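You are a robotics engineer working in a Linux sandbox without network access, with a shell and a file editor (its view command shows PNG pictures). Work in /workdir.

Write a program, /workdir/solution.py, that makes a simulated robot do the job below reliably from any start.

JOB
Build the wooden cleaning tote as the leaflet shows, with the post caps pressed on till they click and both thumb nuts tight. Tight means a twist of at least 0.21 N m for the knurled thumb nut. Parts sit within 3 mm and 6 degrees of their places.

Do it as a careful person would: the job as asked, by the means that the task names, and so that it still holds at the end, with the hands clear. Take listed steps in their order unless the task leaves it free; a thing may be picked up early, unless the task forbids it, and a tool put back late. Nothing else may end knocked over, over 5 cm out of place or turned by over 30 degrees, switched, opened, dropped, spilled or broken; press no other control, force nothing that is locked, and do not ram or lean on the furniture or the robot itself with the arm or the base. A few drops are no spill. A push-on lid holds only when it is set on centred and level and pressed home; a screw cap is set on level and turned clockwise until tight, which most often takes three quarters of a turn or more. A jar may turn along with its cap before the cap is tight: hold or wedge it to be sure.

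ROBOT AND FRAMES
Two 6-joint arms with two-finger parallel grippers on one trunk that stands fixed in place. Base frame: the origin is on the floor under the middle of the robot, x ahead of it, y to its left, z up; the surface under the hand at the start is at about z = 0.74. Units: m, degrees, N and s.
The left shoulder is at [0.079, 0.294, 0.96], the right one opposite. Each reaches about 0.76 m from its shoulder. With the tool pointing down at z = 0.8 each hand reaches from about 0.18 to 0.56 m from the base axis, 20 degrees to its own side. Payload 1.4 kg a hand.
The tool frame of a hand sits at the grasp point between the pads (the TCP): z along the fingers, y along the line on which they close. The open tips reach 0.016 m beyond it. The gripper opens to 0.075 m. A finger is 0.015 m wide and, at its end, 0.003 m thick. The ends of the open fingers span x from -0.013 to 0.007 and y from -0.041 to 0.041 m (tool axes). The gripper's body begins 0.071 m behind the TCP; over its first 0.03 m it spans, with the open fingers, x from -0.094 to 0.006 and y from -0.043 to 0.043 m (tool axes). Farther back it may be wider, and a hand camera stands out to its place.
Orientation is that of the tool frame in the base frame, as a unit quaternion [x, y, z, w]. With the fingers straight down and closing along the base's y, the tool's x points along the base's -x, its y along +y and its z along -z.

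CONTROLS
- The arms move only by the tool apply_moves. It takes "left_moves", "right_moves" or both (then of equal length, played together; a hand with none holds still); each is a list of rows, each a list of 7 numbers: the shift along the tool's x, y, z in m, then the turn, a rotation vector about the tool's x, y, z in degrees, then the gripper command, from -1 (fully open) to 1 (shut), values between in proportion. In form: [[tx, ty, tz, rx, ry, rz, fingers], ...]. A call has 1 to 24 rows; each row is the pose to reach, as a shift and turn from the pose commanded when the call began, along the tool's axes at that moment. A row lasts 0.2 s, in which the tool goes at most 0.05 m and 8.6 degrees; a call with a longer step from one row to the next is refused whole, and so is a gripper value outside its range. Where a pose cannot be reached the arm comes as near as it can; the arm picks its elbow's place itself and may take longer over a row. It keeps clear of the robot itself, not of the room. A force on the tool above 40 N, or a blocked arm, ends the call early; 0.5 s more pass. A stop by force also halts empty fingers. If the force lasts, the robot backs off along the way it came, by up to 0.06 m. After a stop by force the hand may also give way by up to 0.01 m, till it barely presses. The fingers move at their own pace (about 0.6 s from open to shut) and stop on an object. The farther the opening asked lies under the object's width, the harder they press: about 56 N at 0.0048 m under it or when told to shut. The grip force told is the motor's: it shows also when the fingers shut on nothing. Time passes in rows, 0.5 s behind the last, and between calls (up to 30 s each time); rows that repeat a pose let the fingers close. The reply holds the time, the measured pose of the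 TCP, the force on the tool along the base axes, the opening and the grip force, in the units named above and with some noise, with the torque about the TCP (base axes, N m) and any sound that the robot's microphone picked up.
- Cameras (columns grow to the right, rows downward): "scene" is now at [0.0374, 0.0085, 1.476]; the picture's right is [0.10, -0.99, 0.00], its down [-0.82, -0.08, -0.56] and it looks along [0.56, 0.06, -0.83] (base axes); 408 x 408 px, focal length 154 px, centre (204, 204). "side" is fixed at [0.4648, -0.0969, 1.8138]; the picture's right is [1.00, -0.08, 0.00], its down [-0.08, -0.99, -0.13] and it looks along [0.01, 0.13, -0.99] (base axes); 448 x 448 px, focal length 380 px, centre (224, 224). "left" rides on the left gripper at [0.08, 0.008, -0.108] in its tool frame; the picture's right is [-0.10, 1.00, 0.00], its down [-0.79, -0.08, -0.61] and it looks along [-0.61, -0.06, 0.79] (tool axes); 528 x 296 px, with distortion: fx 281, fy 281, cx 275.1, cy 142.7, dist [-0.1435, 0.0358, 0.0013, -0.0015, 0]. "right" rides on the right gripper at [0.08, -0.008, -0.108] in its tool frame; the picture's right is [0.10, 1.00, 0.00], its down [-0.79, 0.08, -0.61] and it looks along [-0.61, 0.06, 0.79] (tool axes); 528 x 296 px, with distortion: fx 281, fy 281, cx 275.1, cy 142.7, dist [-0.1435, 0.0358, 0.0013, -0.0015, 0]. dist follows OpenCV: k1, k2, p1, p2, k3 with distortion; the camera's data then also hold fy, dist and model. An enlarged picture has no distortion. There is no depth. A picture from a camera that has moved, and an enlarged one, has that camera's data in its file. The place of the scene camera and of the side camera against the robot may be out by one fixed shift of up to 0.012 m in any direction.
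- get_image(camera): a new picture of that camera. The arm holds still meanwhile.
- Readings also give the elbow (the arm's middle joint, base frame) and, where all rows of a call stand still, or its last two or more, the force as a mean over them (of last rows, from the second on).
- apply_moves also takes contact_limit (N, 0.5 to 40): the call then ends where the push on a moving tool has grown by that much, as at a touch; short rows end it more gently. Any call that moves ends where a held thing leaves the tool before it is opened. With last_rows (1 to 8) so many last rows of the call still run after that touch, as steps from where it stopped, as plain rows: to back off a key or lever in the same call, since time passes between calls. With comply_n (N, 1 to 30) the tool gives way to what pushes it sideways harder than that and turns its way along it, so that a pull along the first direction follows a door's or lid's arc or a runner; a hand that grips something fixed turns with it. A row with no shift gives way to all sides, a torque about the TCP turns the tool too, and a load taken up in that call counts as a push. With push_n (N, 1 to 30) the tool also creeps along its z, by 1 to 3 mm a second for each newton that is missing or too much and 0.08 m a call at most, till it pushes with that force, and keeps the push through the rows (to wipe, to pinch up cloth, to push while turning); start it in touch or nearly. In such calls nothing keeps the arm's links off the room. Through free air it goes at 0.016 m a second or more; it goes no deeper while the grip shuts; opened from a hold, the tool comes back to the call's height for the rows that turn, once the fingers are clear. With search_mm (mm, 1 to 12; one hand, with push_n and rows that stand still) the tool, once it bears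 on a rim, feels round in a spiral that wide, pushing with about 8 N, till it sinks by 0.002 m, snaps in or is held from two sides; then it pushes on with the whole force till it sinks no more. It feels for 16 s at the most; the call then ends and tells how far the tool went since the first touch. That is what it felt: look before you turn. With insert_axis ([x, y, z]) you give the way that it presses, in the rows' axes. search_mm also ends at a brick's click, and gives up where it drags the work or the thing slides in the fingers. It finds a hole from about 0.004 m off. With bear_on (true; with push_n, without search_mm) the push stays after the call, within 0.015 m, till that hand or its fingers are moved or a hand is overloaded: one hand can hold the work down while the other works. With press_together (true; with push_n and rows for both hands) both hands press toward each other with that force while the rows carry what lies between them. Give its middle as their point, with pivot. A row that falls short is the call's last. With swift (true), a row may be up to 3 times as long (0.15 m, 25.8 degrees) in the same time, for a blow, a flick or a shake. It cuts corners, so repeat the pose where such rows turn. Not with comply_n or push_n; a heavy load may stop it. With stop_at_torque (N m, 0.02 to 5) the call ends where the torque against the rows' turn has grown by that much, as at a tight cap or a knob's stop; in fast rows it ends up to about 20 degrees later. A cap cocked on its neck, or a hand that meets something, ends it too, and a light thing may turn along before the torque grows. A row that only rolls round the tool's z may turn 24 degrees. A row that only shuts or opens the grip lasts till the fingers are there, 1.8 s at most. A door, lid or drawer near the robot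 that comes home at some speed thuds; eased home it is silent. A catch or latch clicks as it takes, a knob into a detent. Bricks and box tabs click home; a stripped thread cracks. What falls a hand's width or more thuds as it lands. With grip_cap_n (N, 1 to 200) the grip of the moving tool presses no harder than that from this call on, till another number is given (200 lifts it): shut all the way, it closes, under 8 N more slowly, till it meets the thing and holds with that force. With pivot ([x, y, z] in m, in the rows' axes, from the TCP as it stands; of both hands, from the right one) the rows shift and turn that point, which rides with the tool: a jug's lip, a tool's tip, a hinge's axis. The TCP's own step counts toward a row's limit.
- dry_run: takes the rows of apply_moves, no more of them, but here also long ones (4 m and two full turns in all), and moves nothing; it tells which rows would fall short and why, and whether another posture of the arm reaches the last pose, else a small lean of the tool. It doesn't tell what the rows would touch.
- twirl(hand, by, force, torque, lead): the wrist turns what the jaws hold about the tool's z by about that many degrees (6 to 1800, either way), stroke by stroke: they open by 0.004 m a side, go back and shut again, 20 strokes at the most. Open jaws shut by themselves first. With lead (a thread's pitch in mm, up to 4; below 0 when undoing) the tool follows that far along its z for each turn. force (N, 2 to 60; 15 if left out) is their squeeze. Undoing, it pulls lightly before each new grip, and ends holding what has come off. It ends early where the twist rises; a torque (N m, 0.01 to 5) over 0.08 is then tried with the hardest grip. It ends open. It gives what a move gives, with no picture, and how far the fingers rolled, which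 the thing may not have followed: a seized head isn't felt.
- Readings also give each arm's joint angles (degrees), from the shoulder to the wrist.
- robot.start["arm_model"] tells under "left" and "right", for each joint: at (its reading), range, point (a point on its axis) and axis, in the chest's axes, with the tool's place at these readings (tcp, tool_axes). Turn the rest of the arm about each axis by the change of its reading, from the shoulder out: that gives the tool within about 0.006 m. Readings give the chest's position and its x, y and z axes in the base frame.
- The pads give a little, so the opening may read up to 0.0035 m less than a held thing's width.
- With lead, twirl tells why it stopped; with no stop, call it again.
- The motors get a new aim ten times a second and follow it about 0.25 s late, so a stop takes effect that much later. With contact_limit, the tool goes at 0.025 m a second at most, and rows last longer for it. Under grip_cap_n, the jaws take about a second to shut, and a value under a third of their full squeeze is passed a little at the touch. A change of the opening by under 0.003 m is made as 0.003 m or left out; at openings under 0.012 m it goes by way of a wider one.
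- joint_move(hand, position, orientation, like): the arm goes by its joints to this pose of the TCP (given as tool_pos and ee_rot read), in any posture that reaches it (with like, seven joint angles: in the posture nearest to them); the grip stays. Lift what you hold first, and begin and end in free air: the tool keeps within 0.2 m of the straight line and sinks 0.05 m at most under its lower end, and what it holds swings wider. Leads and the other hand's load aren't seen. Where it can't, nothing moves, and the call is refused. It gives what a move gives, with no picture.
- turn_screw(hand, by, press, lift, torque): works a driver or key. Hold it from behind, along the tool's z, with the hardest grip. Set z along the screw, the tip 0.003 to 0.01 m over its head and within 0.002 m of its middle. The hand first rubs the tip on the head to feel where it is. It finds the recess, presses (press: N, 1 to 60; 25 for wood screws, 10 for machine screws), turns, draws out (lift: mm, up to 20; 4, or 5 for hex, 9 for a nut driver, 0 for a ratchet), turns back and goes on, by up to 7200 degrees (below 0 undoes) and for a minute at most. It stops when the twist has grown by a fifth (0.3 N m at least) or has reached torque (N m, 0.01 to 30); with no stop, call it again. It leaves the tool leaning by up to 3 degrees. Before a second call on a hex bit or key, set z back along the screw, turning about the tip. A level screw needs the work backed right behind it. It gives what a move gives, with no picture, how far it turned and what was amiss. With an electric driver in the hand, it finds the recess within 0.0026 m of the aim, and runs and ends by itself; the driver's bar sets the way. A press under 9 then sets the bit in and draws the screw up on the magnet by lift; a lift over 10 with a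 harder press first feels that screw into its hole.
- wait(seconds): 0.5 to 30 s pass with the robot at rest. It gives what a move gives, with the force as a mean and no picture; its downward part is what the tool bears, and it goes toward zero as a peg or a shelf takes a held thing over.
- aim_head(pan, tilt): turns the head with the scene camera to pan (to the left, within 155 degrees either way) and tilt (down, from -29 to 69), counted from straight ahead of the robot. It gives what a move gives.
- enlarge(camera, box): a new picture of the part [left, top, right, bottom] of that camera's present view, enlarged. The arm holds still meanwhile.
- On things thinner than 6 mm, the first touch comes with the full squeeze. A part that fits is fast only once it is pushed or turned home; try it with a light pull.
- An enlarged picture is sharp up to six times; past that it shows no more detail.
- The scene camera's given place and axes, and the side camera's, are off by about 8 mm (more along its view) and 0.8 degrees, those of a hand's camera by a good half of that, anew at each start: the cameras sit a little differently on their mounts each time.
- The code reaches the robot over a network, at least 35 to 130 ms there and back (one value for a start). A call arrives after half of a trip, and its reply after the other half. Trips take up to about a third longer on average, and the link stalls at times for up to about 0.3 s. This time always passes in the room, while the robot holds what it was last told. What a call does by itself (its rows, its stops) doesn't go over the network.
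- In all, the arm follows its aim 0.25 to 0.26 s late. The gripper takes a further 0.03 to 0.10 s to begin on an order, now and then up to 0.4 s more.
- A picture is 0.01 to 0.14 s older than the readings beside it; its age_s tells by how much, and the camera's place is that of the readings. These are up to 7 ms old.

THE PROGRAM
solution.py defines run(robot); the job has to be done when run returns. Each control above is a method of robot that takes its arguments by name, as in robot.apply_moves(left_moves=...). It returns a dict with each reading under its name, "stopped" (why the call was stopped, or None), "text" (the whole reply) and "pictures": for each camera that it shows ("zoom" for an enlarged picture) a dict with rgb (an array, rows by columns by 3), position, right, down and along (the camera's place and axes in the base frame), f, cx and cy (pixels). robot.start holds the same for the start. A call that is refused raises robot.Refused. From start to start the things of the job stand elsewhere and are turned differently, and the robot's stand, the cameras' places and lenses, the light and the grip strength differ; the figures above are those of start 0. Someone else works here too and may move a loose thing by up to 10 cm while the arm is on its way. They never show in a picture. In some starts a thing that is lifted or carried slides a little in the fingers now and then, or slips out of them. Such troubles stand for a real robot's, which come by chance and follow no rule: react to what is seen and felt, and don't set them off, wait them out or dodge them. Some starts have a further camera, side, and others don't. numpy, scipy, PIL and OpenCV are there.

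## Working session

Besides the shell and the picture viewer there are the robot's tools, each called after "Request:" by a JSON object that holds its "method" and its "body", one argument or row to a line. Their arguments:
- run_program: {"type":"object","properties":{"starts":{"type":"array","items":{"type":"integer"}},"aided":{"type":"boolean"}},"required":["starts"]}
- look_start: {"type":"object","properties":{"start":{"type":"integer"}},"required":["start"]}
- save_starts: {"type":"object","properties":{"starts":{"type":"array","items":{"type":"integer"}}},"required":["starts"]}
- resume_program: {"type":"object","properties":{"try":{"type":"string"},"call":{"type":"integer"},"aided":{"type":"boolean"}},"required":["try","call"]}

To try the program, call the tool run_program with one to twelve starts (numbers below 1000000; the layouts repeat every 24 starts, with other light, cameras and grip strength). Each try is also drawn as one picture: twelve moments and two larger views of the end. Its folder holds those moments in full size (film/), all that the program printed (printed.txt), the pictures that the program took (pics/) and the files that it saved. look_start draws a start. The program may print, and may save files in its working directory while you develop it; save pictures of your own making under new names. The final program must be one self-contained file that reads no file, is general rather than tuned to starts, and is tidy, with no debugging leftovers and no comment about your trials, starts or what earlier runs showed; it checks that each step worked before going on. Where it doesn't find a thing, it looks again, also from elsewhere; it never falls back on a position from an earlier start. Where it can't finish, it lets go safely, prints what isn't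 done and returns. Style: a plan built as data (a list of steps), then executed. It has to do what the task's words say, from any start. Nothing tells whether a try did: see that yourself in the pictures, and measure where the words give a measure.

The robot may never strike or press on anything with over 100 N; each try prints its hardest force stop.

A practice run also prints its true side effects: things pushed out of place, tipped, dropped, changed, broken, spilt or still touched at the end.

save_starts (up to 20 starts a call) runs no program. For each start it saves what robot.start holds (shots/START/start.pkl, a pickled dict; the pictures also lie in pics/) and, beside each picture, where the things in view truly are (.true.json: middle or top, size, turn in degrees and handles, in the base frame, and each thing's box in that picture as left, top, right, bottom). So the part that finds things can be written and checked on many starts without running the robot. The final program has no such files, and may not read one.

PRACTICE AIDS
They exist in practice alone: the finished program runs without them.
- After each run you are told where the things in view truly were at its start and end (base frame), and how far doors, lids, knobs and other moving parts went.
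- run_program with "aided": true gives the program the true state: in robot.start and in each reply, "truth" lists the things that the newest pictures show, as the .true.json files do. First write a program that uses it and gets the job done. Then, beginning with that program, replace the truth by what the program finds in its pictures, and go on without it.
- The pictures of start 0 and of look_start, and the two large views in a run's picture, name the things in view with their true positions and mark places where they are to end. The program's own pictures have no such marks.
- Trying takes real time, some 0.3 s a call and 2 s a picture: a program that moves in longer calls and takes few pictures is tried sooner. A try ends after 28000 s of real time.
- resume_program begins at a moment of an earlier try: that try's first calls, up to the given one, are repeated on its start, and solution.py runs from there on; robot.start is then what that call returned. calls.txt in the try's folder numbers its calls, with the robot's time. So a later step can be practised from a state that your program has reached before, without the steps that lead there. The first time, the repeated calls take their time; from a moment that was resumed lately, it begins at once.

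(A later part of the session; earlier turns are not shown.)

```bash
cd /workdir; cat src/20_shapes.py src/35_filter.py
```

```text
# ------------------------------------------------------------------ shapes

class Shape:
    """Edges to look for, and the boxes and tubes that hide them.  Sizes are given in mm."""

    def __init__(self, core=(), swell=0.0):
        """Core holds points that show the colour; swell is how much thicker along y the shape may seem."""
        self.core, self.swell = np.reshape(core, (-1, 3)) * MM, swell * MM
        self.points, self.tangents = np.zeros((0, 3)), np.zeros((0, 3))
        self.boxes, self.tubes = np.zeros((0, 2, 3)), np.zeros((0, 5))

    def path(self, corners, closed=False):
        corners = np.array(corners, float)
        for a, b in zip(corners, np.roll(corners, -1, 0) if closed else corners[1:]):
            length = norm(b - a)
            n = max(1, round(length))
            self.points = np.vstack([self.points, (a + np.outer(np.arange(n) + 0.5, b - a) / n) * MM])
            self.tangents = np.vstack([self.tangents, np.tile((b - a) / length, (n, 1))])

    def level(self, outline, *heights):
        for z in heights:
            self.path([(x, y, z) for x, y in outline], closed=True)

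    def ring(self, r, *heights, at=(0, 0)):
        t = np.linspace(0, 2 * np.pi, round(6 * r) + 6, endpoint=False)
        self.level(np.c_[np.cos(t), np.sin(t)] * r * (1 + t[1] ** 2 / 8) + at, *heights)

    def solid(self, x, y, z):
        self.boxes = np.vstack([self.boxes, [np.sort([x, y, z]).T * MM]])

    def block(self, x, y, z):
        outline = [(x[0], y[0]), (x[1], y[0]), (x[1], y[1]), (x[0], y[1])]
        self.level(outline, *z)
        for corner in outline:
            self.path([(*corner, h) for h in z])
        self.solid(x, y, z)

    def tube(self, r, z, at=(0, 0)):
        self.tubes = np.vstack([self.tubes, np.array([*at, r, *z]) * MM])

    def plate(self, x, y, r, z):
        """A board with round corners."""
        t = np.linspace(0, np.pi / 2, 7)
        signs = ((1, 1), (-1, 1), (-1, -1), (1, -1))
        self.level([(i * (x - r) + r * np.cos(a + k * np.pi / 2), j * (y - r) + r * np.sin(a + k * np.pi / 2))
                    for k, (i, j) in enumerate(signs) for a in t], *z)
        self.solid((r - x, x - r), (-y, y), z)
        self.solid((-x, x), (r - y, y - r), z)

    def post(self, z, at=(0, 0)):
        half = 11.8
        quarter = np.array([(7, 3), (half, 3), (half, half), (3, half), (3, 7)])
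        outline = np.vstack([quarter @ np.linalg.matrix_power([[0, 1], [-1, 0]], k) for k in range(4)])
        self.level(outline + at, *z)
        for corner in outline[np.abs(outline).max(1) == half] + at:
            self.path([(*corner, h) for h in z])
        self.solid(np.add((-7, 7), at[0]), np.add((-7, 7), at[1]), z)
        for i, j in itertools.product((1, -1), repeat=2):
            self.solid(np.array((3, half)) * i + at[0], np.array((3, half)) * j + at[1], z)

    def include(self, other, T):
        """Adds another shape, which may be turned by right angles about z."""
        self.points = np.vstack([self.points, apply(T, other.points)])
        self.tangents = np.vstack([self.tangents, other.tangents @ T[:3, :3].T])
        self.boxes = np.vstack([self.boxes, np.sort(apply(T, other.boxes), 1)])
        self.tubes = np.vstack([self.tubes, other.tubes + np.r_[T[:2, 3], 0, T[2, 3], T[2, 3]]])

    def bounds(self):
        across = self.tubes[:, 2:3] * (1, 1, 0)
        corners = np.vstack([self.boxes.reshape(-1, 3), self.tubes[:, [0, 1, 3]] - across,
                             self.tubes[:, [0, 1, 4]] + across])
        return corners.min(0), corners.max(0)

    def corners(self):
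        return np.array(list(itertools.product(*np.transpose(self.bounds()))))

    def ball(self):
        """The middle and the radius of a ball around the shape."""
        low, high = self.bounds()
        return (low + high) / 2, norm(high - low) / 2

    def distance(self, points):
        """How far each point is from the solids; negative within them."""
        beyond = [np.maximum(low - points, points - high) for low, high in self.boxes]
        beyond += [np.c_[norm(points[:, :2] - (x, y)) - r, np.maximum(z0 - points[:, 2], points[:, 2] - z1)]
                   for x, y, r, z0, z1 in self.tubes]
        return np.min([norm(np.maximum(b, 0)) + np.minimum(b.max(1), 0) for b in beyond], 0)

    def edges(self, eye):
        """Points and tangents of the edges, with the outlines of tubes as seen from eye."""
        points, tangents = [self.points], [self.tangents]
        for x, y, r, z0, z1 in self.tubes:
            towards = np.arctan2(eye[1] - y, eye[0] - x)
            aside = np.arccos(r / max(r, np.hypot(eye[1] - y, eye[0] - x)))
            z = np.arange(z0 + MM / 2, z1, MM)
            for a in (towards - aside, towards + aside):
                points.append(np.stack(np.broadcast_arrays(x + r * np.cos(a), y + r * np.sin(a), z), 1))
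                tangents.append(np.tile(UP, (len(z), 1)))
        return np.vstack(points), np.vstack(tangents)

    def hides(self, points, eye, grown=-0.1 * MM):
        """Which of the points cannot be seen from eye."""
        ray = eye - points
        ray[np.abs(ray) < 1e-9] = 1e-9
        a = (self.boxes[:, None, 0] - grown - points) / ray
        b = (self.boxes[:, None, 1] + grown - points) / ray
        enter, leave = [np.minimum(a, b).max(2)], [np.maximum(a, b).min(2)]
        flat = (ray[:, :2] ** 2).sum(1)
        for x, y, r, z0, z1 in self.tubes:
            off = points[:, :2] - (x, y)
            mid = -(off * ray[:, :2]).sum(1) / flat
            half = np.sqrt(np.maximum(mid ** 2 - ((off ** 2).sum(1) - (r + grown) ** 2) / flat, 0))
            a, b = (z0 - grown - points[:, 2]) / ray[:, 2], (z1 + grown - points[:, 2]) / ray[:, 2]
            enter.append(np.maximum(mid - half, np.minimum(a, b)))
            leave.append(np.minimum(mid + half, np.maximum(a, b)))
        enter, leave = np.vstack(enter), np.vstack(leave)
        return ((leave > np.maximum(enter, 0)) & (enter < 1)).any(0)


CORNERS = [(i * 110, j * 55) for i in (1, -1) for j in (1, -1)]
MIDDLES = [(0, 55), (0, -55)]


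def base_shape():
    s = Shape([(x, y, 15) for x in (-80, -40, 40, 80) for y in (-60, -20, 20, 60)])
    s.plate(131.75, 76.75, 7.8, (2, 15))
    for at in CORNERS:
        s.level(np.array([(13, 13), (-13, 13), (-13, -13), (13, -13)]) + at, 15)
        s.tube(2.9, (15, 95.5), at)
    for at in MIDDLES:
        s.post((15, 89.7), at)
        s.tube(6, (89.7, 165.1), at)
        s.tube(3.8, (165.1, 190.2), at)
        s.ring(6, 89.7, 165.1, at=at)
        s.ring(3.7, 190.2, at=at)
    return s


def post_shape():
    s = Shape([(0, 0, z) for z in range(-35, 40, 7)])
    s.post((-39.8, 39.8))
    s.ring(4, -39.8, 39.8)
    return s


def panel_shape():
    s = Shape([(x, 0, 36) for x in range(-44, 45, 8)] + [(x, 0, z) for x in (-30, 0, 30) for z in (-20, 10)], 0.5)
    s.block((-47.5, 47.5), (-2, 2), (-37, 37))
    # Seen edge on, the short edges alone tell where a panel ends; so they count several times.
    for x, z, _ in itertools.product((-47.5, 47.5), (-37, 37), range(5)):
        s.path([(x, -1.5, z), (x, 1.5, z)])
    return s


def cap_shape():
    s = Shape(list(itertools.product((-6, 0, 6), (-6, 0, 6), (0,))))
    s.tube(14, (-11, -0.6))
    s.tube(12, (-0.6, 7.3))
    s.solid((-6, 6), (-6, 6), (7.3, 10.5))
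    s.ring(14, -11, -0.6)
    s.ring(12, 7.3)
    return s


def nut_shape():
    s = Shape(list(itertools.product((-8, 8), (-8, 0, 8), (0, 5))))
    s.tube(13.9, (-3.6, 7.5))
    s.tube(9, (-7.5, -3.6))
    s.ring(14, -3.6, 7.5)
    s.ring(9, -7.5)
    s.ring(4.4, -7.5, 7.5)
    return s


def bar_shape():
    s = Shape([(x, y, 0) for x in (-66, -42, -20, 0, 20, 42, 66) for y in (-6, 6)])
    s.plate(73.9, 12.9, 7.7, (-7, 6.7))
    for x in (-55, 55):
        s.ring(4.7, -7, 6.7, at=(x, 0))
    return s


RACK_SLOTS = np.arange(-3, 4) * 34


def rack_shape():
    s = Shape()
    s.block((-40, 40), (-122, 122), (0, 6))
    for y, side in itertools.product(RACK_SLOTS, (1, -1)):
        s.block((-36, 36), (y + side * 3, y + side * 11), (6, 26))
    return s


def leaflet_shape():
    s = Shape()
    s.path([(0, -210, 1), (0, 210, 1), (0, 210, 305), (0, -210, 305)], closed=True)
    s.solid((0, 40), (-210, 210), (0, 305))
    return s


def box_shape(x, y, z):
    s = Shape()
    s.solid(x, y, z)
    return s


def body_shape():
    """The stand, the shoulders and the head's mast, with the distance that the robot itself keeps from them."""
    s = box_shape((-90, 166), (-435, 435), (793, 865))
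    s.tube(58, (860, 1020), (60, 300))
    s.tube(58, (860, 1020), (60, -300))
    s.tube(45, (860, 1500))
    return s


def stand_shape():
    s = box_shape((-80, 162), (-430, 430), (798, 860))
    s.path([(162, -350, 860), (162, 350, 860)])
    return s


BODY, STAND = body_shape(), stand_shape()
UNSEEN = box_shape((250, 750), (-400, 400), (740, 930))


FINGER_BACK = np.array([(6.85, 0, 14.4), (7, 2.7, 15.6), (7.25, 7.67, -12.7), (7.3, 21.1, -44.9)])
FINGER_FRONT = np.array([(6.85, 0, 14.4), (-3.3, 0, 14.4), (-15.9, 0, 1.35), (-22.7, 0.5, -6.1), (-38, 1.5, -23.15)])
FINGER_ROOT = np.array([(20, 0, -68), (20, 24, -68), (-60, 0, -50), (-60, 24, -60)])


def finger_points(points, gap):
    """The same points on both fingers, in mm."""
    return [(points + (0, gap / MM / 2, 0)) * (1, side, 1) for side in (1, -1)]


def fingers_shape(gap):
    s = Shape()
    for outline in finger_points(FINGER_BACK, gap) + finger_points(FINGER_FRONT, gap):
        s.path(outline)
    return s


# ------------------------------------------------------------------ filter

class Belief:
    """The joint covariance of everything that is estimated."""

    def __init__(self):
        self.cov, self.members = np.zeros((0, 0)), []

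    def add(self, member, cov):
        n = len(self.cov)
        self.members.append(member)
        self.cov = np.pad(self.cov, (0, len(cov)))
        self.cov[n:, n:] = cov
        return slice(n, n + len(cov))

    def reset(self, at, cov):
        self.cov[at] = self.cov[:, at] = 0
        self.cov[at, at] = cov

    def relative(self, frame, other):
        """The pose of frame in other, its covariance, and its derivative by the estimated values."""
        (T, J), (U, K) = frame.locate(), other.locate()
        slope = adjoint(inverse(T)) @ (J - K)
        return inverse(U) @ T, slope @ self.cov @ slope.T + spread(0.05, 0.03), slope

    def update(self, frame, camera, match):
        """Takes in a fitted pose of frame in camera."""
        T, cov, slope = self.relative(frame, camera)
        weight = np.linalg.inv(cov)
        gain = self.cov @ slope.T @ weight
        goal = T @ from_twist(slope @ gain @ to_twist(inverse(T) @ match.T))
        for target in (match.T, goal, goal):
            change = gain @ to_twist(inverse(inverse(camera.world()) @ frame.world()) @ target)
            for member in self.members:
                member.correct(change[member.at])
        self.cov -= gain @ (cov - np.linalg.inv(weight + match.information)) @ gain.T
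        self.cov = (self.cov + self.cov.T) / 2


class Frame:
    """An estimated pose T in a parent frame."""

    def __init__(self, belief, parent, T, cov):
        self.belief, self.parent, self.T = belief, parent, T
        self.at = belief.add(self, cov)

    def attach(self, parent, T, cov):
        self.parent, self.T = parent, T
        self.belief.reset(self.at, cov)

    def loosen(self, cov):
        self.belief.cov[self.at, self.at] += cov

    def correct(self, change):
        if change.any():
            self.T = self.T @ from_twist(change)

    def world(self):
        return self.parent.world() @ self.T if self.parent else self.T

    def locate(self):
        T, J = self.parent.locate() if self.parent else (np.eye(4), np.zeros((6, len(self.belief.cov))))
        J[:, self.at] += adjoint(T @ self.T)
        return T @ self.T, J


class Camera(Frame):
    """A camera's frame, and its colour cast once that has been measured."""

    cast = None


class Tool:
    """The true tool frame: the joints as read, plus the play, offset and scale error of each."""

    PLAY = np.array([0.15, 0.1, 0.15, 0.15, 0.2, 0.1]) * DEG
    OFFSET = np.array([1.0, 1.7, 1.7, 2.2, 2.2, 2.2]) * DEG
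    SCALE = np.array([0.5, 0.7, 0.4, 0.3, 0.3, 0.15]) * DEG
    MIDDLE = np.array([0, 20, 90, 65, 0, 0]) * DEG

    def __init__(self, belief, side, q):
        self.belief, self.side, self.q = belief, side, q
        self.errors = np.zeros(18)
        self.at = belief.add(self, np.diag(np.r_[self.PLAY, self.OFFSET, self.SCALE] ** 2))

    def true(self, q):
        play, offset, scale = self.errors.reshape(3, 6)
        return q + play + offset + scale * (q - self.MIDDLE)

    def as_read(self, q_true):
        play, offset, scale = self.errors.reshape(3, 6)
        return (q_true - play - offset + scale * self.MIDDLE) / (1 + scale)

    def moved(self, q):
        """Takes a new reading; the play of each joint is forgotten as it turns."""
        keep = np.exp(-np.abs(q - self.q) / (10 * DEG))
        play = slice(self.at.start, self.at.start + 6)
        cov = self.belief.cov
        cov[play] *= keep[:, None]
        cov[:, play] *= keep
        cov[play, play] += np.diag(self.PLAY ** 2 * (1 - keep ** 2) + np.minimum(np.abs(q - self.q), 0.1 * DEG) ** 2)
        self.errors[:6] *= keep
        self.q = q

    def correct(self, change):
        self.errors += change

    def world(self):
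        return forward(self.side, self.true(self.q))

    def locate(self):
        q = self.true(self.q)
        T, J = forward(self.side, q), np.zeros((6, len(self.belief.cov)))
        J[:, self.at] = adjoint(T) @ joint_twists(self.side, q) @ np.c_[np.eye(6), np.eye(6), np.diag(q - self.MIDDLE)]
        return T, J
```

```bash
cd /workdir; cat src/38_world.py; cat build.sh
```

```text
# ------------------------------------------------------------------- world

# A way to rest on the table: the pose, and the turn about the vertical after which it looks the same.
Rest = namedtuple("Rest", "T period")
Kind = namedtuple("Kind", "shape count colours rests")
ON_SIDE = turn("x", 90 * DEG)


def round_rests(height):
    """A cap or a nut upright, on its rim and upside down."""
    return [Rest(shift(z=z * MM) @ turn("y", angle * DEG), period)
            for z, angle, period in ((height, 0, 0), (14, 90, 2 * np.pi), (height, 180, 0))]


KINDS = {
    "base": Kind(base_shape(), 1, ["wood"], [Rest(np.eye(4), np.pi)]),
    "leaflet": Kind(leaflet_shape(), 1, ["white"], [Rest(turn("y", 28 * DEG), 2 * np.pi)]),
    "rack": Kind(rack_shape(), 1, ["blue", "yellow", "brown"], [Rest(np.eye(4), np.pi)]),
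    "bar": Kind(bar_shape(), 1, ["brown"], [Rest(shift(z=7 * MM), np.pi), Rest(shift(z=13 * MM) @ ON_SIDE, np.pi)]),
    "post": Kind(post_shape(), 4, ["wood"],
                 [Rest(shift(z=40 * MM), np.pi / 2), Rest(shift(z=12 * MM) @ ON_SIDE, np.pi)]),
    "nut": Kind(nut_shape(), 2, ["yellow"], round_rests(7.5)),
    "cap": Kind(cap_shape(), 4, ["brown"], round_rests(11)),
    "panel": Kind(panel_shape(), 7, ["white", "blue", "yellow"],
                  [Rest(shift(z=37 * MM), np.pi), Rest(shift(z=2 * MM) @ ON_SIDE, np.pi)]),
}
# A place for a part in the frame of a fixture; ways_in are alternative lists of offsets that lead to above it.
Seat = namedtuple("Seat", "name kind colour T ways_in fixture", defaults=([[np.eye(4)]], "base"))
SLOTS = [Seat("slot", "panel", None, shift(0, y * MM, 43 * MM), fixture="rack") for y in RACK_SLOTS]
IN_SLOT = spread((10, 1, 0.5), (3, 0.5, 1.5))
# Shares of a shape's edges that a picture has to show; many of the rack's lie in shadow.
RACK_SCORE, GOOD_SCORE, NEW_SCORE, SURE_SCORE = 0.35, 0.42, 0.58, 0.72


def resting_spread(T, mm, deg):
    """The covariance of a thing that may slide and turn on the table, in its own axes."""
    axes = adjoint(pose(rot=T[:3, :3].T))
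    return axes @ spread((mm, mm, 0.2), (0.2, 0.2, deg)) @ axes.T


def nearest_rest(kind, T):
    return max(KINDS[kind].rests, key=lambda rest: rest.T[2, :3] @ T[2, :3])


def footprint(thing):
    return apply(thing.world(), thing.shape.corners())[:, :2]


class Thing(Frame):
    """A part or a fixture.  Its parent is the table, the rack, the base or a tool; None while it is lost."""

    def __init__(self, belief, kind, shape):
        super().__init__(belief, None, np.eye(4), spread(0, 0))
        self.kind, self.shape = kind, shape
        self.colour, self.seat = None, None
        self.rest = KINDS[kind].rests[0] if kind in KINDS else None

    def known(self):
        return self.parent is not None and (not isinstance(self.parent, Thing) or self.parent.known())


class World:
    """What stands where, and the means to find that out from pictures."""

    def __init__(self):
        self.belief = Belief()
        self.floor = Frame(self.belief, None, np.eye(4), spread(0, 0))
        self.table = Frame(self.belief, self.floor, shift(z=TABLE_Z), spread((0, 0, 3), 0))
        self.things = [Thing(self.belief, name, kind.shape) for name, kind in KINDS.items() for _ in range(kind.count)]
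        self.stand = Thing(self.belief, "stand", STAND)
        self.stand.parent = self.floor
        self.things.append(self.stand)
        self.base, self.rack = self.all("base")[0], self.all("rack")[0]
        self.head = self.table_edges = None
        self.vacated = []
        for panel, slot in zip(self.all("panel"), SLOTS):
            panel.seat = slot.T
            panel.attach(self.rack, panel.seat, spread((2, 0.7, 0.3), (1.5, 0.3, 1)))

    def all(self, kind):
        return [thing for thing in self.things if thing.kind == kind]

    def children(self, parent):
        return [thing for thing in self.things if thing.parent is parent]

    def fixture(self, seat):
        return self.all(seat.fixture)[0]

    def occupant(self, seat):
        return next((part for part in self.children(self.fixture(seat)) if part.seat is seat.T), None)

    def whole(self, thing):
        """The shape of a thing together with the parts that sit in it."""
        shape = Shape(thing.shape.core / MM)
        for part, T in [(thing, np.eye(4))] + [(child, child.seat) for child in self.children(thing)]:
            shape.include(part.shape, T)
        return shape

    def screens(self, picture, but=()):
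        back = inverse(picture.camera.world())
        return [(t.shape, back @ t.world()) for t in self.things if t.known() and t not in but]

    def set_down(self, thing, T, mm, deg):
        """Notes that a thing rests on the table, in the pose nearest to T in which it can."""
        thing.rest = rest = nearest_rest(thing.kind, T)
        T = planar(T @ inverse(rest.T)) @ rest.T
        thing.attach(self.table, T, resting_spread(T, mm, deg if rest.period else 0.1))

    def squared(self, thing):
        """The pose in which to grip a thing.

        A panel that leans outwards jams in its slot and lifts the rack; so it is gripped leaning a little inwards.
        """
        if thing.parent is not self.rack:
            return thing.world()
        slot, lean = thing.seat[1, 3], turn("x", np.sign(thing.seat[1, 3]) * 1.2 * DEG)
        return (self.rack.world() @ shift(thing.T[0, 3], slot, 0.016) @ lean @ shift(z=thing.T[2, 3] - 0.016)
                @ turn("z", heading(thing.T) - wrap(heading(thing.T), np.pi)))

    def unseat(self, part):
        """Notes that a part is loose where it is."""
        part.attach(self.table, inverse(self.table.world()) @ part.world(), spread((1.5, 1.5, 2.5), 2))

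    def fit(self, picture, thing, whole=False, slack=0):
        T, cov, _ = self.belief.relative(thing, picture.camera)
        shape, own = (self.whole(thing), self.children(thing)) if whole else (thing.shape, [])
        return Fit(picture, shape, T, cov + slack, self.screens(picture, [thing, *own]))

    def judge(self, fit, match, thing):
        """Whether a match is the thing: it has room and, but for a glare, its colour; a held panel has not climbed."""
        colours = KINDS[thing.kind].colours
        if isinstance(thing.parent, Tool):
            likely = thing.kind != "panel" or (inverse(fit.T) @ match.T)[2, 3] < 4.5 * MM
        else:
            coloured = match.score > SURE_SCORE or fit.colour(match.T, colours) in colours + [None]
            likely = bool(self.children(thing)) or (coloured and fit.room(match.T, self.base.shape) > 0)
        return match.score > (RACK_SCORE if thing is self.rack else GOOD_SCORE) and match.evidence > 12 and likely

    def observe(self, picture, thing, whole=False, slacks=()):
        """Corrects a thing from a picture: True if it is there, False if not, None if its place is hidden.

        While the fit is poor, it is tried with each of the slacks added to the thing's covariance.
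        """
        best = None
        for slack in (0, *slacks):
            fit = self.fit(picture, thing, whole, slack)
            if fit.visible(fit.T, 100)[2] < 60:
                return None
            match = fit.best()
            if match and self.judge(fit, match, thing) and fit.plausible(match):
                if best is None or match.evidence > 1.12 * best.evidence:
                    best, needed = match, slack
            if best and best.score > (0.85 if isinstance(thing.parent, Tool) else SURE_SCORE):
                break
        if best:
            thing.loosen(needed)
            self.belief.update(thing, picture.camera, best)
            loose_panel = thing.kind == "panel" and thing.parent in (self.table, self.rack)
            if loose_panel and (best.score > NEW_SCORE or thing.colour is None):
                thing.colour = fit.colour(best.T, KINDS["panel"].colours) or thing.colour
        return best is not None

    def track(self, picture, thing):
        """Observes a thing on the table, allowing for a nudge; it counts as lost if its place is plainly empty."""
        length = np.ptp(footprint(thing), axis=0).max() / MM
        slacks = [resting_spread(thing.T, mm, 8 if thing.rest.period else 0) for mm in (7, max(7, length / 5))]
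        seen = self.observe(picture, thing, True, slacks)
        if seen is False:
            if self.fit(picture, thing, True).share() < 0.5:
                return None
            self.forget(thing)
        return seen

    def turned_over(self, picture, part):
        """Notes and tells whether a loose cap or nut fits a picture plainly better the other way round."""
        fit, over = self.fit(picture, part, slack=spread((1.5, 1.5, 4), 1)), turn("x", np.pi)
        matches = [Fit(picture, part.shape, fit.T @ T, fit.cov, fit.others).best() for T in (np.eye(4), over)]
        if not all(matches) or matches[1].score < NEW_SCORE or matches[1].evidence < 1.08 * matches[0].evidence:
            return False
        self.set_down(part, picture.camera.world() @ matches[1].T, 3, 5)
        return True

    def forget(self, thing):
        self.vacated.append((thing.kind, thing.world()[:2, 3]))
        thing.parent = None

    def missing(self):
        return [thing for thing in self.things if thing.parent is None and thing.kind != "leaflet"]

    def seeds(self, picture, kind, height, cell):
        """Places on the table where the picture has the colours of a kind and no known thing explains them."""
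        patches = cv2.connectedComponents(picture.painted(KINDS[kind].colours))[1][::3, ::3]
        u, patches = np.argwhere(patches)[:, ::-1] * 3.0, patches[patches > 0]
        if not len(u):
            return []
        camera, rays = inverse(self.table.world()) @ picture.camera.world(), picture.rays(u)
        fall = np.minimum(rays @ camera[2, :3], -1e-3)[:, None]
        places, below = (apply(camera, rays * (z - camera[2, 3]) / fall)[:, :2] for z in (height, 0))
        on_top = np.bincount(patches, self.on_table(below)) > 0.3 * np.bincount(patches)
        ok = self.on_table(places, -0.015) & on_top[patches]
        ok &= picture.shows(rays * -camera[2, 3] / fall, self.screens(picture), 2 * MM)
        _, index, counts = np.unique(np.floor(places[ok] / cell), axis=0, return_inverse=True, return_counts=True)
        area = (3 * camera[2, 3] / picture.f) ** 2
        return [places[ok][index.ravel() == k].mean(0) for k in np.argsort(-counts)[:40]
                if counts[k] * area > 0.15 * min(cell, 0.04) ** 2]

    def believable(self, fit, match, thing):
        """Whether a match may be a lost thing; where one was missed before, it has to be a plain one."""
        place = (fit.picture.camera.world() @ match.T)[:2, 3]
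        doubt = any(kind == thing.kind and norm(place - old) < 0.04 for kind, old in self.vacated)
        colours = HUES if self.children(thing) else KINDS[thing.kind].colours
        plain = not len(thing.shape.core) or (fit.room(match.T) > 4 * MM and fit.colour(match.T, colours) in colours)
        return (match.score > (SURE_SCORE if doubt and not self.children(thing) else NEW_SCORE)
                and plain and self.on_table(place, -0.02) and self.judge(fit, match, thing))

    def find(self, picture, thing, rest):
        """Searches a whole picture for a lost thing that rests on the table in a given way."""
        size = thing.shape.ball()[1]
        cell, step = np.clip(size / 2.2, 0.016, 0.05), 15 * DEG if size > 0.06 else 30 * DEG
        period, before = 100 * DEG if thing.kind == "leaflet" else rest.period or step, thing.T
        yaws = heading(before) + np.arange(-period / 2, period / 2, step)
        shape, screens, tried = self.whole(thing), self.screens(picture), []
        for seed, yaw in itertools.product(self.seeds(picture, thing.kind, rest.T[2, 3], cell), yaws):
            self.set_down(thing, shift(*seed) @ turn("z", yaw) @ rest.T, 0.6 * cell / MM, 0.4 * step / DEG)
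            fit = Fit(picture, shape, *self.belief.relative(thing, picture.camera)[:2], screens)
            twists, score = fit.search(150)
            tried += [(score, fit, twist, fit.T @ from_twist(twist)) for twist in twists[:1]]
        found, done = [], np.zeros((0, 8, 3))
        for _, fit, twist, T in sorted(tried, key=lambda t: -t[0]):
            corners = apply(T, shape.corners())
            if len(done) < 16 and (norm(done - corners).max(1) > 4 * MM).all():
                done, match = np.vstack([done, [corners]]), fit.best([twist])
                found += [match] if match and self.believable(fit, match, thing) else []
        thing.parent, thing.T = None, before
        if found:
            match = max(found, key=lambda match: match.evidence * match.score)
            self.set_down(thing, picture.camera.world() @ match.T, 30, 10)
            self.belief.update(thing, picture.camera, match)
            self.track(picture, thing)
        return bool(found)

    def find_shelved(self, picture, panel):
        """Looks for a lost panel in the free slots of the rack."""
        for slot in [slot for slot in SLOTS if not self.occupant(slot)]:
            panel.seat = slot.T
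            panel.attach(self.rack, slot.T, IN_SLOT)
            match = self.fit(picture, panel).best()
            if match and match.score > NEW_SCORE and self.observe(picture, panel):
                return
        panel.parent = None

    def find_lost(self, picture):
        for way, (name, kind) in itertools.product(range(3), KINDS.items()):
            for thing in self.all(name) if way < len(kind.rests) else ():
                if thing.parent is None and not self.find(picture, thing, kind.rests[way]):
                    break
        for thing in self.missing():
            if thing.kind == "panel" and self.rack.known():
                self.find_shelved(picture, thing)

    def map_table(self, picture):
        """Notes the outline of the grey table top."""
        grid = np.stack(np.meshgrid(np.arange(0.25, 0.6, 2 * MM), np.arange(-0.7, 0.7, 2 * MM), TABLE_Z), -1)[:, :, 0]
        u = picture.project(apply(inverse(picture.camera.world()), grid))
        light, hues = sample(picture.rgb, u).mean(2), sample(picture.hues(), u)
        grey = (np.abs(hues) < (0.13, 0.06)).all(2) & (u > 0).all(2) & (u < picture.size).all(2)
        grey &= light > 0.6 * np.median(light[grey])
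        grey = cv2.morphologyEx(np.uint8(grey), cv2.MORPH_OPEN, np.ones((9, 9)))
        # Things may part the top into patches; those that come near the middle belong to it.
        patches = cv2.connectedComponents(grey)[1]
        sizes = np.bincount(patches[grey > 0])
        own = [k for k in np.unique(patches[(grey > 0) & (np.abs(grid[..., 1]) < 0.42)]) if sizes[k] > 300]
        self.table_edges = ConvexHull(grid[np.isin(patches, own)][:, :2]).equations

    def find_stand(self, picture):
        """Places the stand by the nearest long edge, so that the gap to the parts beside it is rightly known."""
        fit = self.fit(picture, self.stand)
        for plainest, nearer in itertools.product(fit.search()[0][:1], np.arange(24, -1, -1) * MM):
            match = fit.refine(plainest - np.r_[nearer, np.zeros(5)], (1.5, 1, 1))
            if match and match.score > NEW_SCORE:
                self.stand.loosen(spread((30, 0, 0), 0))
                return self.belief.update(self.stand, picture.camera, match)

    def on_table(self, places, margin=0.0):
        """Whether places (x, y) lie over the table; for its nearest and farthest strip, the next seen part decides."""
        x, y = places[..., 0], places[..., 1]
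        seen = np.stack([np.clip(x, 0.26 + max(margin, 0), 0.56), y, np.ones_like(y)], -1)
        return ((seen @ self.table_edges.T).max(-1) < -margin) & (x > 0.15) & (x < 0.8)


def stitch(tiles):
    """One picture out of enlarged parts of the same view."""
    f = tiles[0]["f"]
    spans = np.array([[(-t["cx"], -t["cy"]), np.subtract(t["rgb"].shape[1::-1], (t["cx"], t["cy"]))] for t in tiles])
    spans = spans * f / np.array([t["f"] for t in tiles])[:, None, None]
    corner, size = spans[:, 0].min(0), tuple((spans[:, 1].max(0) - spans[:, 0].min(0)).astype(int))
    total, weight = np.zeros((*size[::-1], 3), np.float32), np.full((*size[::-1], 1), 1e-6, np.float32)
    for tile, span in zip(tiles, spans):
        scale = f / tile["f"]
        warp = np.c_[np.eye(2) * scale, span[0] - corner + (scale - 1) / 2]
        share = np.outer(*(np.bartlett(n) + 1e-3 for n in tile["rgb"].shape[:2])).astype(np.float32)
        share = cv2.warpAffine(share, warp, size)[..., None]
        total += share * cv2.warpAffine(tile["rgb"], warp, size, flags=cv2.INTER_CUBIC, borderMode=cv2.BORDER_REPLICATE)
        weight += share
    return {**tiles[0], "rgb": total / weight, "cx": -corner[0], "cy": -corner[1]}


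#!/bin/bash
# usage: build.sh [extra dev files...]
cd /workdir; cat src/*.py "$@" > solution.py; python3 -m py_compile solution.py && echo built $(wc -l < solution.py)
```

```bash
cd /workdir; pkill -f tmp/reh.py; sleep 1; ./build.sh
(OMP_NUM_THREADS=1 python3 tmp/reh.py 2:11 4:11 5:11 6:11 7:11 8:11 10:11 11:11 12:11 13:11 14:11 15:11 16:11 17:11 57:13 > tmp/reh_a.txt 2>&1 &
OMP_NUM_THREADS=1 python3 tmp/reh.py 1:12 0:14 3:14 42:13 43:13 44:13 45:13 46:13 47:13 57:14 16:12 17:12 0 3 57 > tmp/reh_b.txt 2>&1 & wait) ; grep -v "no click was heard\|holds fast" tmp/reh_a.txt | cut -c1-200; echo; grep -v "no click was heard\|holds fast" tmp/reh_b.txt | cut -c1-200
```

```text
built 2616
Still running in the background as job /tmp/bash_jobs.1000/b825d574e773 (pid 15106).
```

```bash
cat /tmp/bash_jobs.1000/b825d574e773/stdout
```

```text
built 2616
2:11 OK   t 857 cpu 14 maxcost 3.0 putdowns 4 hauls ['b'] strokes ['18', '30']
4:11 OK   t 962 cpu 18 maxcost 3.6 putdowns 6 hauls ['r', 'b', 'r'] strokes ['24', '31']
5:11 OK   t 907 cpu 22 maxcost 1.6 putdowns 4 hauls ['b'] strokes ['24', '31']
6:11 OK   t 910 cpu 43 maxcost 2.8 putdowns 5 hauls ['b'] strokes ['24', '31']
7:11 OK   t 1039 cpu 43 maxcost 1.6 putdowns 7 hauls ['r', 'b', 'b', 'r'] strokes ['31', '23']
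8:11 OK   t 966 cpu 37 maxcost 1.6 putdowns 6 hauls ['b', 'b'] strokes ['22', '31']
10:11 OK   t 979 cpu 36 maxcost 4.0 putdowns 6 hauls ['r', 'b', 'r'] strokes ['30', '25']
11:11 OK   t 1048 cpu 48 maxcost 5.0 putdowns 9 hauls ['b', 'b'] strokes ['31', '23']
12:11 OK   t 969 cpu 38 maxcost 1.6 putdowns 6 hauls ['r', 'b'] strokes ['31', '22']
13:11 OK   t 992 cpu 65 maxcost 1.6 putdowns 8 hauls ['b', 'b', 'b'] strokes ['26', '31']
14:11 OK   t 1041 cpu 44 maxcost 1.6 putdowns 7 hauls ['r', 'b', 'r'] strokes ['20', '31']
15:11 OK   t 961 cpu 43 maxcost 1.7 putdowns 6 hauls ['r', 'b', 'b', 'r'] strokes ['31', '24']
16:11 OK   t 943 cpu 35 maxcost 3.0 putdowns 6 hauls ['r', 'b', 'r'] strokes ['24', '31']
17:11 OK   t 899 cpu 31 maxcost 1.8 putdowns 4 hauls ['b'] strokes ['26', '31']
57:13 OK   t 829 cpu 33 maxcost 1.6 putdowns 1 hauls ['r', 'b', 'r'] strokes ['30', '31']

1:12 OK   t 978 cpu 26 maxcost 1.6 putdowns 6 hauls ['r', 'b', 'b', 'r'] strokes ['19', '31']
0:14 OK   t 985 cpu 22 maxcost 1.9 putdowns 8 hauls ['b'] strokes ['31', '21']
3:14 OK   t 965 cpu 26 maxcost 2.6 putdowns 5 hauls ['r', 'b', 'r'] strokes ['21', '31']
42:13 OK   t 962 cpu 33 maxcost 2.0 putdowns 5 hauls ['r', 'b', 'r'] strokes ['30', '32']
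43:13 OK   t 1035 cpu 35 maxcost 2.1 putdowns 8 hauls ['r', 'b', 'r'] strokes ['25', '31']
44:13 OK   t 873 cpu 33 maxcost 1.7 putdowns 3 hauls ['b'] strokes ['31', '26']
45:13 OK   t 1072 cpu 37 maxcost 5.8 putdowns 8 hauls ['r', 'b', 'r'] strokes ['24', '31']
46:13 OK   t 986 cpu 36 maxcost 1.7 putdowns 6 hauls ['r', 'b', 'b', 'r'] strokes ['19', '31']
47:13 OK   t 960 cpu 35 maxcost 2.7 putdowns 6 hauls ['b'] strokes ['23', '31']
57:14 OK   t 829 cpu 33 maxcost 2.1 putdowns 2 hauls ['r', 'b', 'r'] strokes ['31', '31']
16:12 OK   t 948 cpu 31 maxcost 3.0 putdowns 5 hauls ['r', 'b', 'r'] strokes ['23', '30']
17:12 OK   t 980 cpu 33 maxcost 3.0 putdowns 6 hauls ['r', 'b', 'r'] strokes ['27', '31']
0 OK   t 933 cpu 33 maxcost 1.9 putdowns 6 hauls ['b'] strokes ['30', '22']
3 OK   t 953 cpu 28 maxcost 2.5 putdowns 6 hauls ['b'] strokes ['25', '31']
57 OK   t 889 cpu 35 maxcost 9.3 putdowns 3 hauls ['r', 'b', 'r'] strokes ['31', '30']
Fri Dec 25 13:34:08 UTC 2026
```

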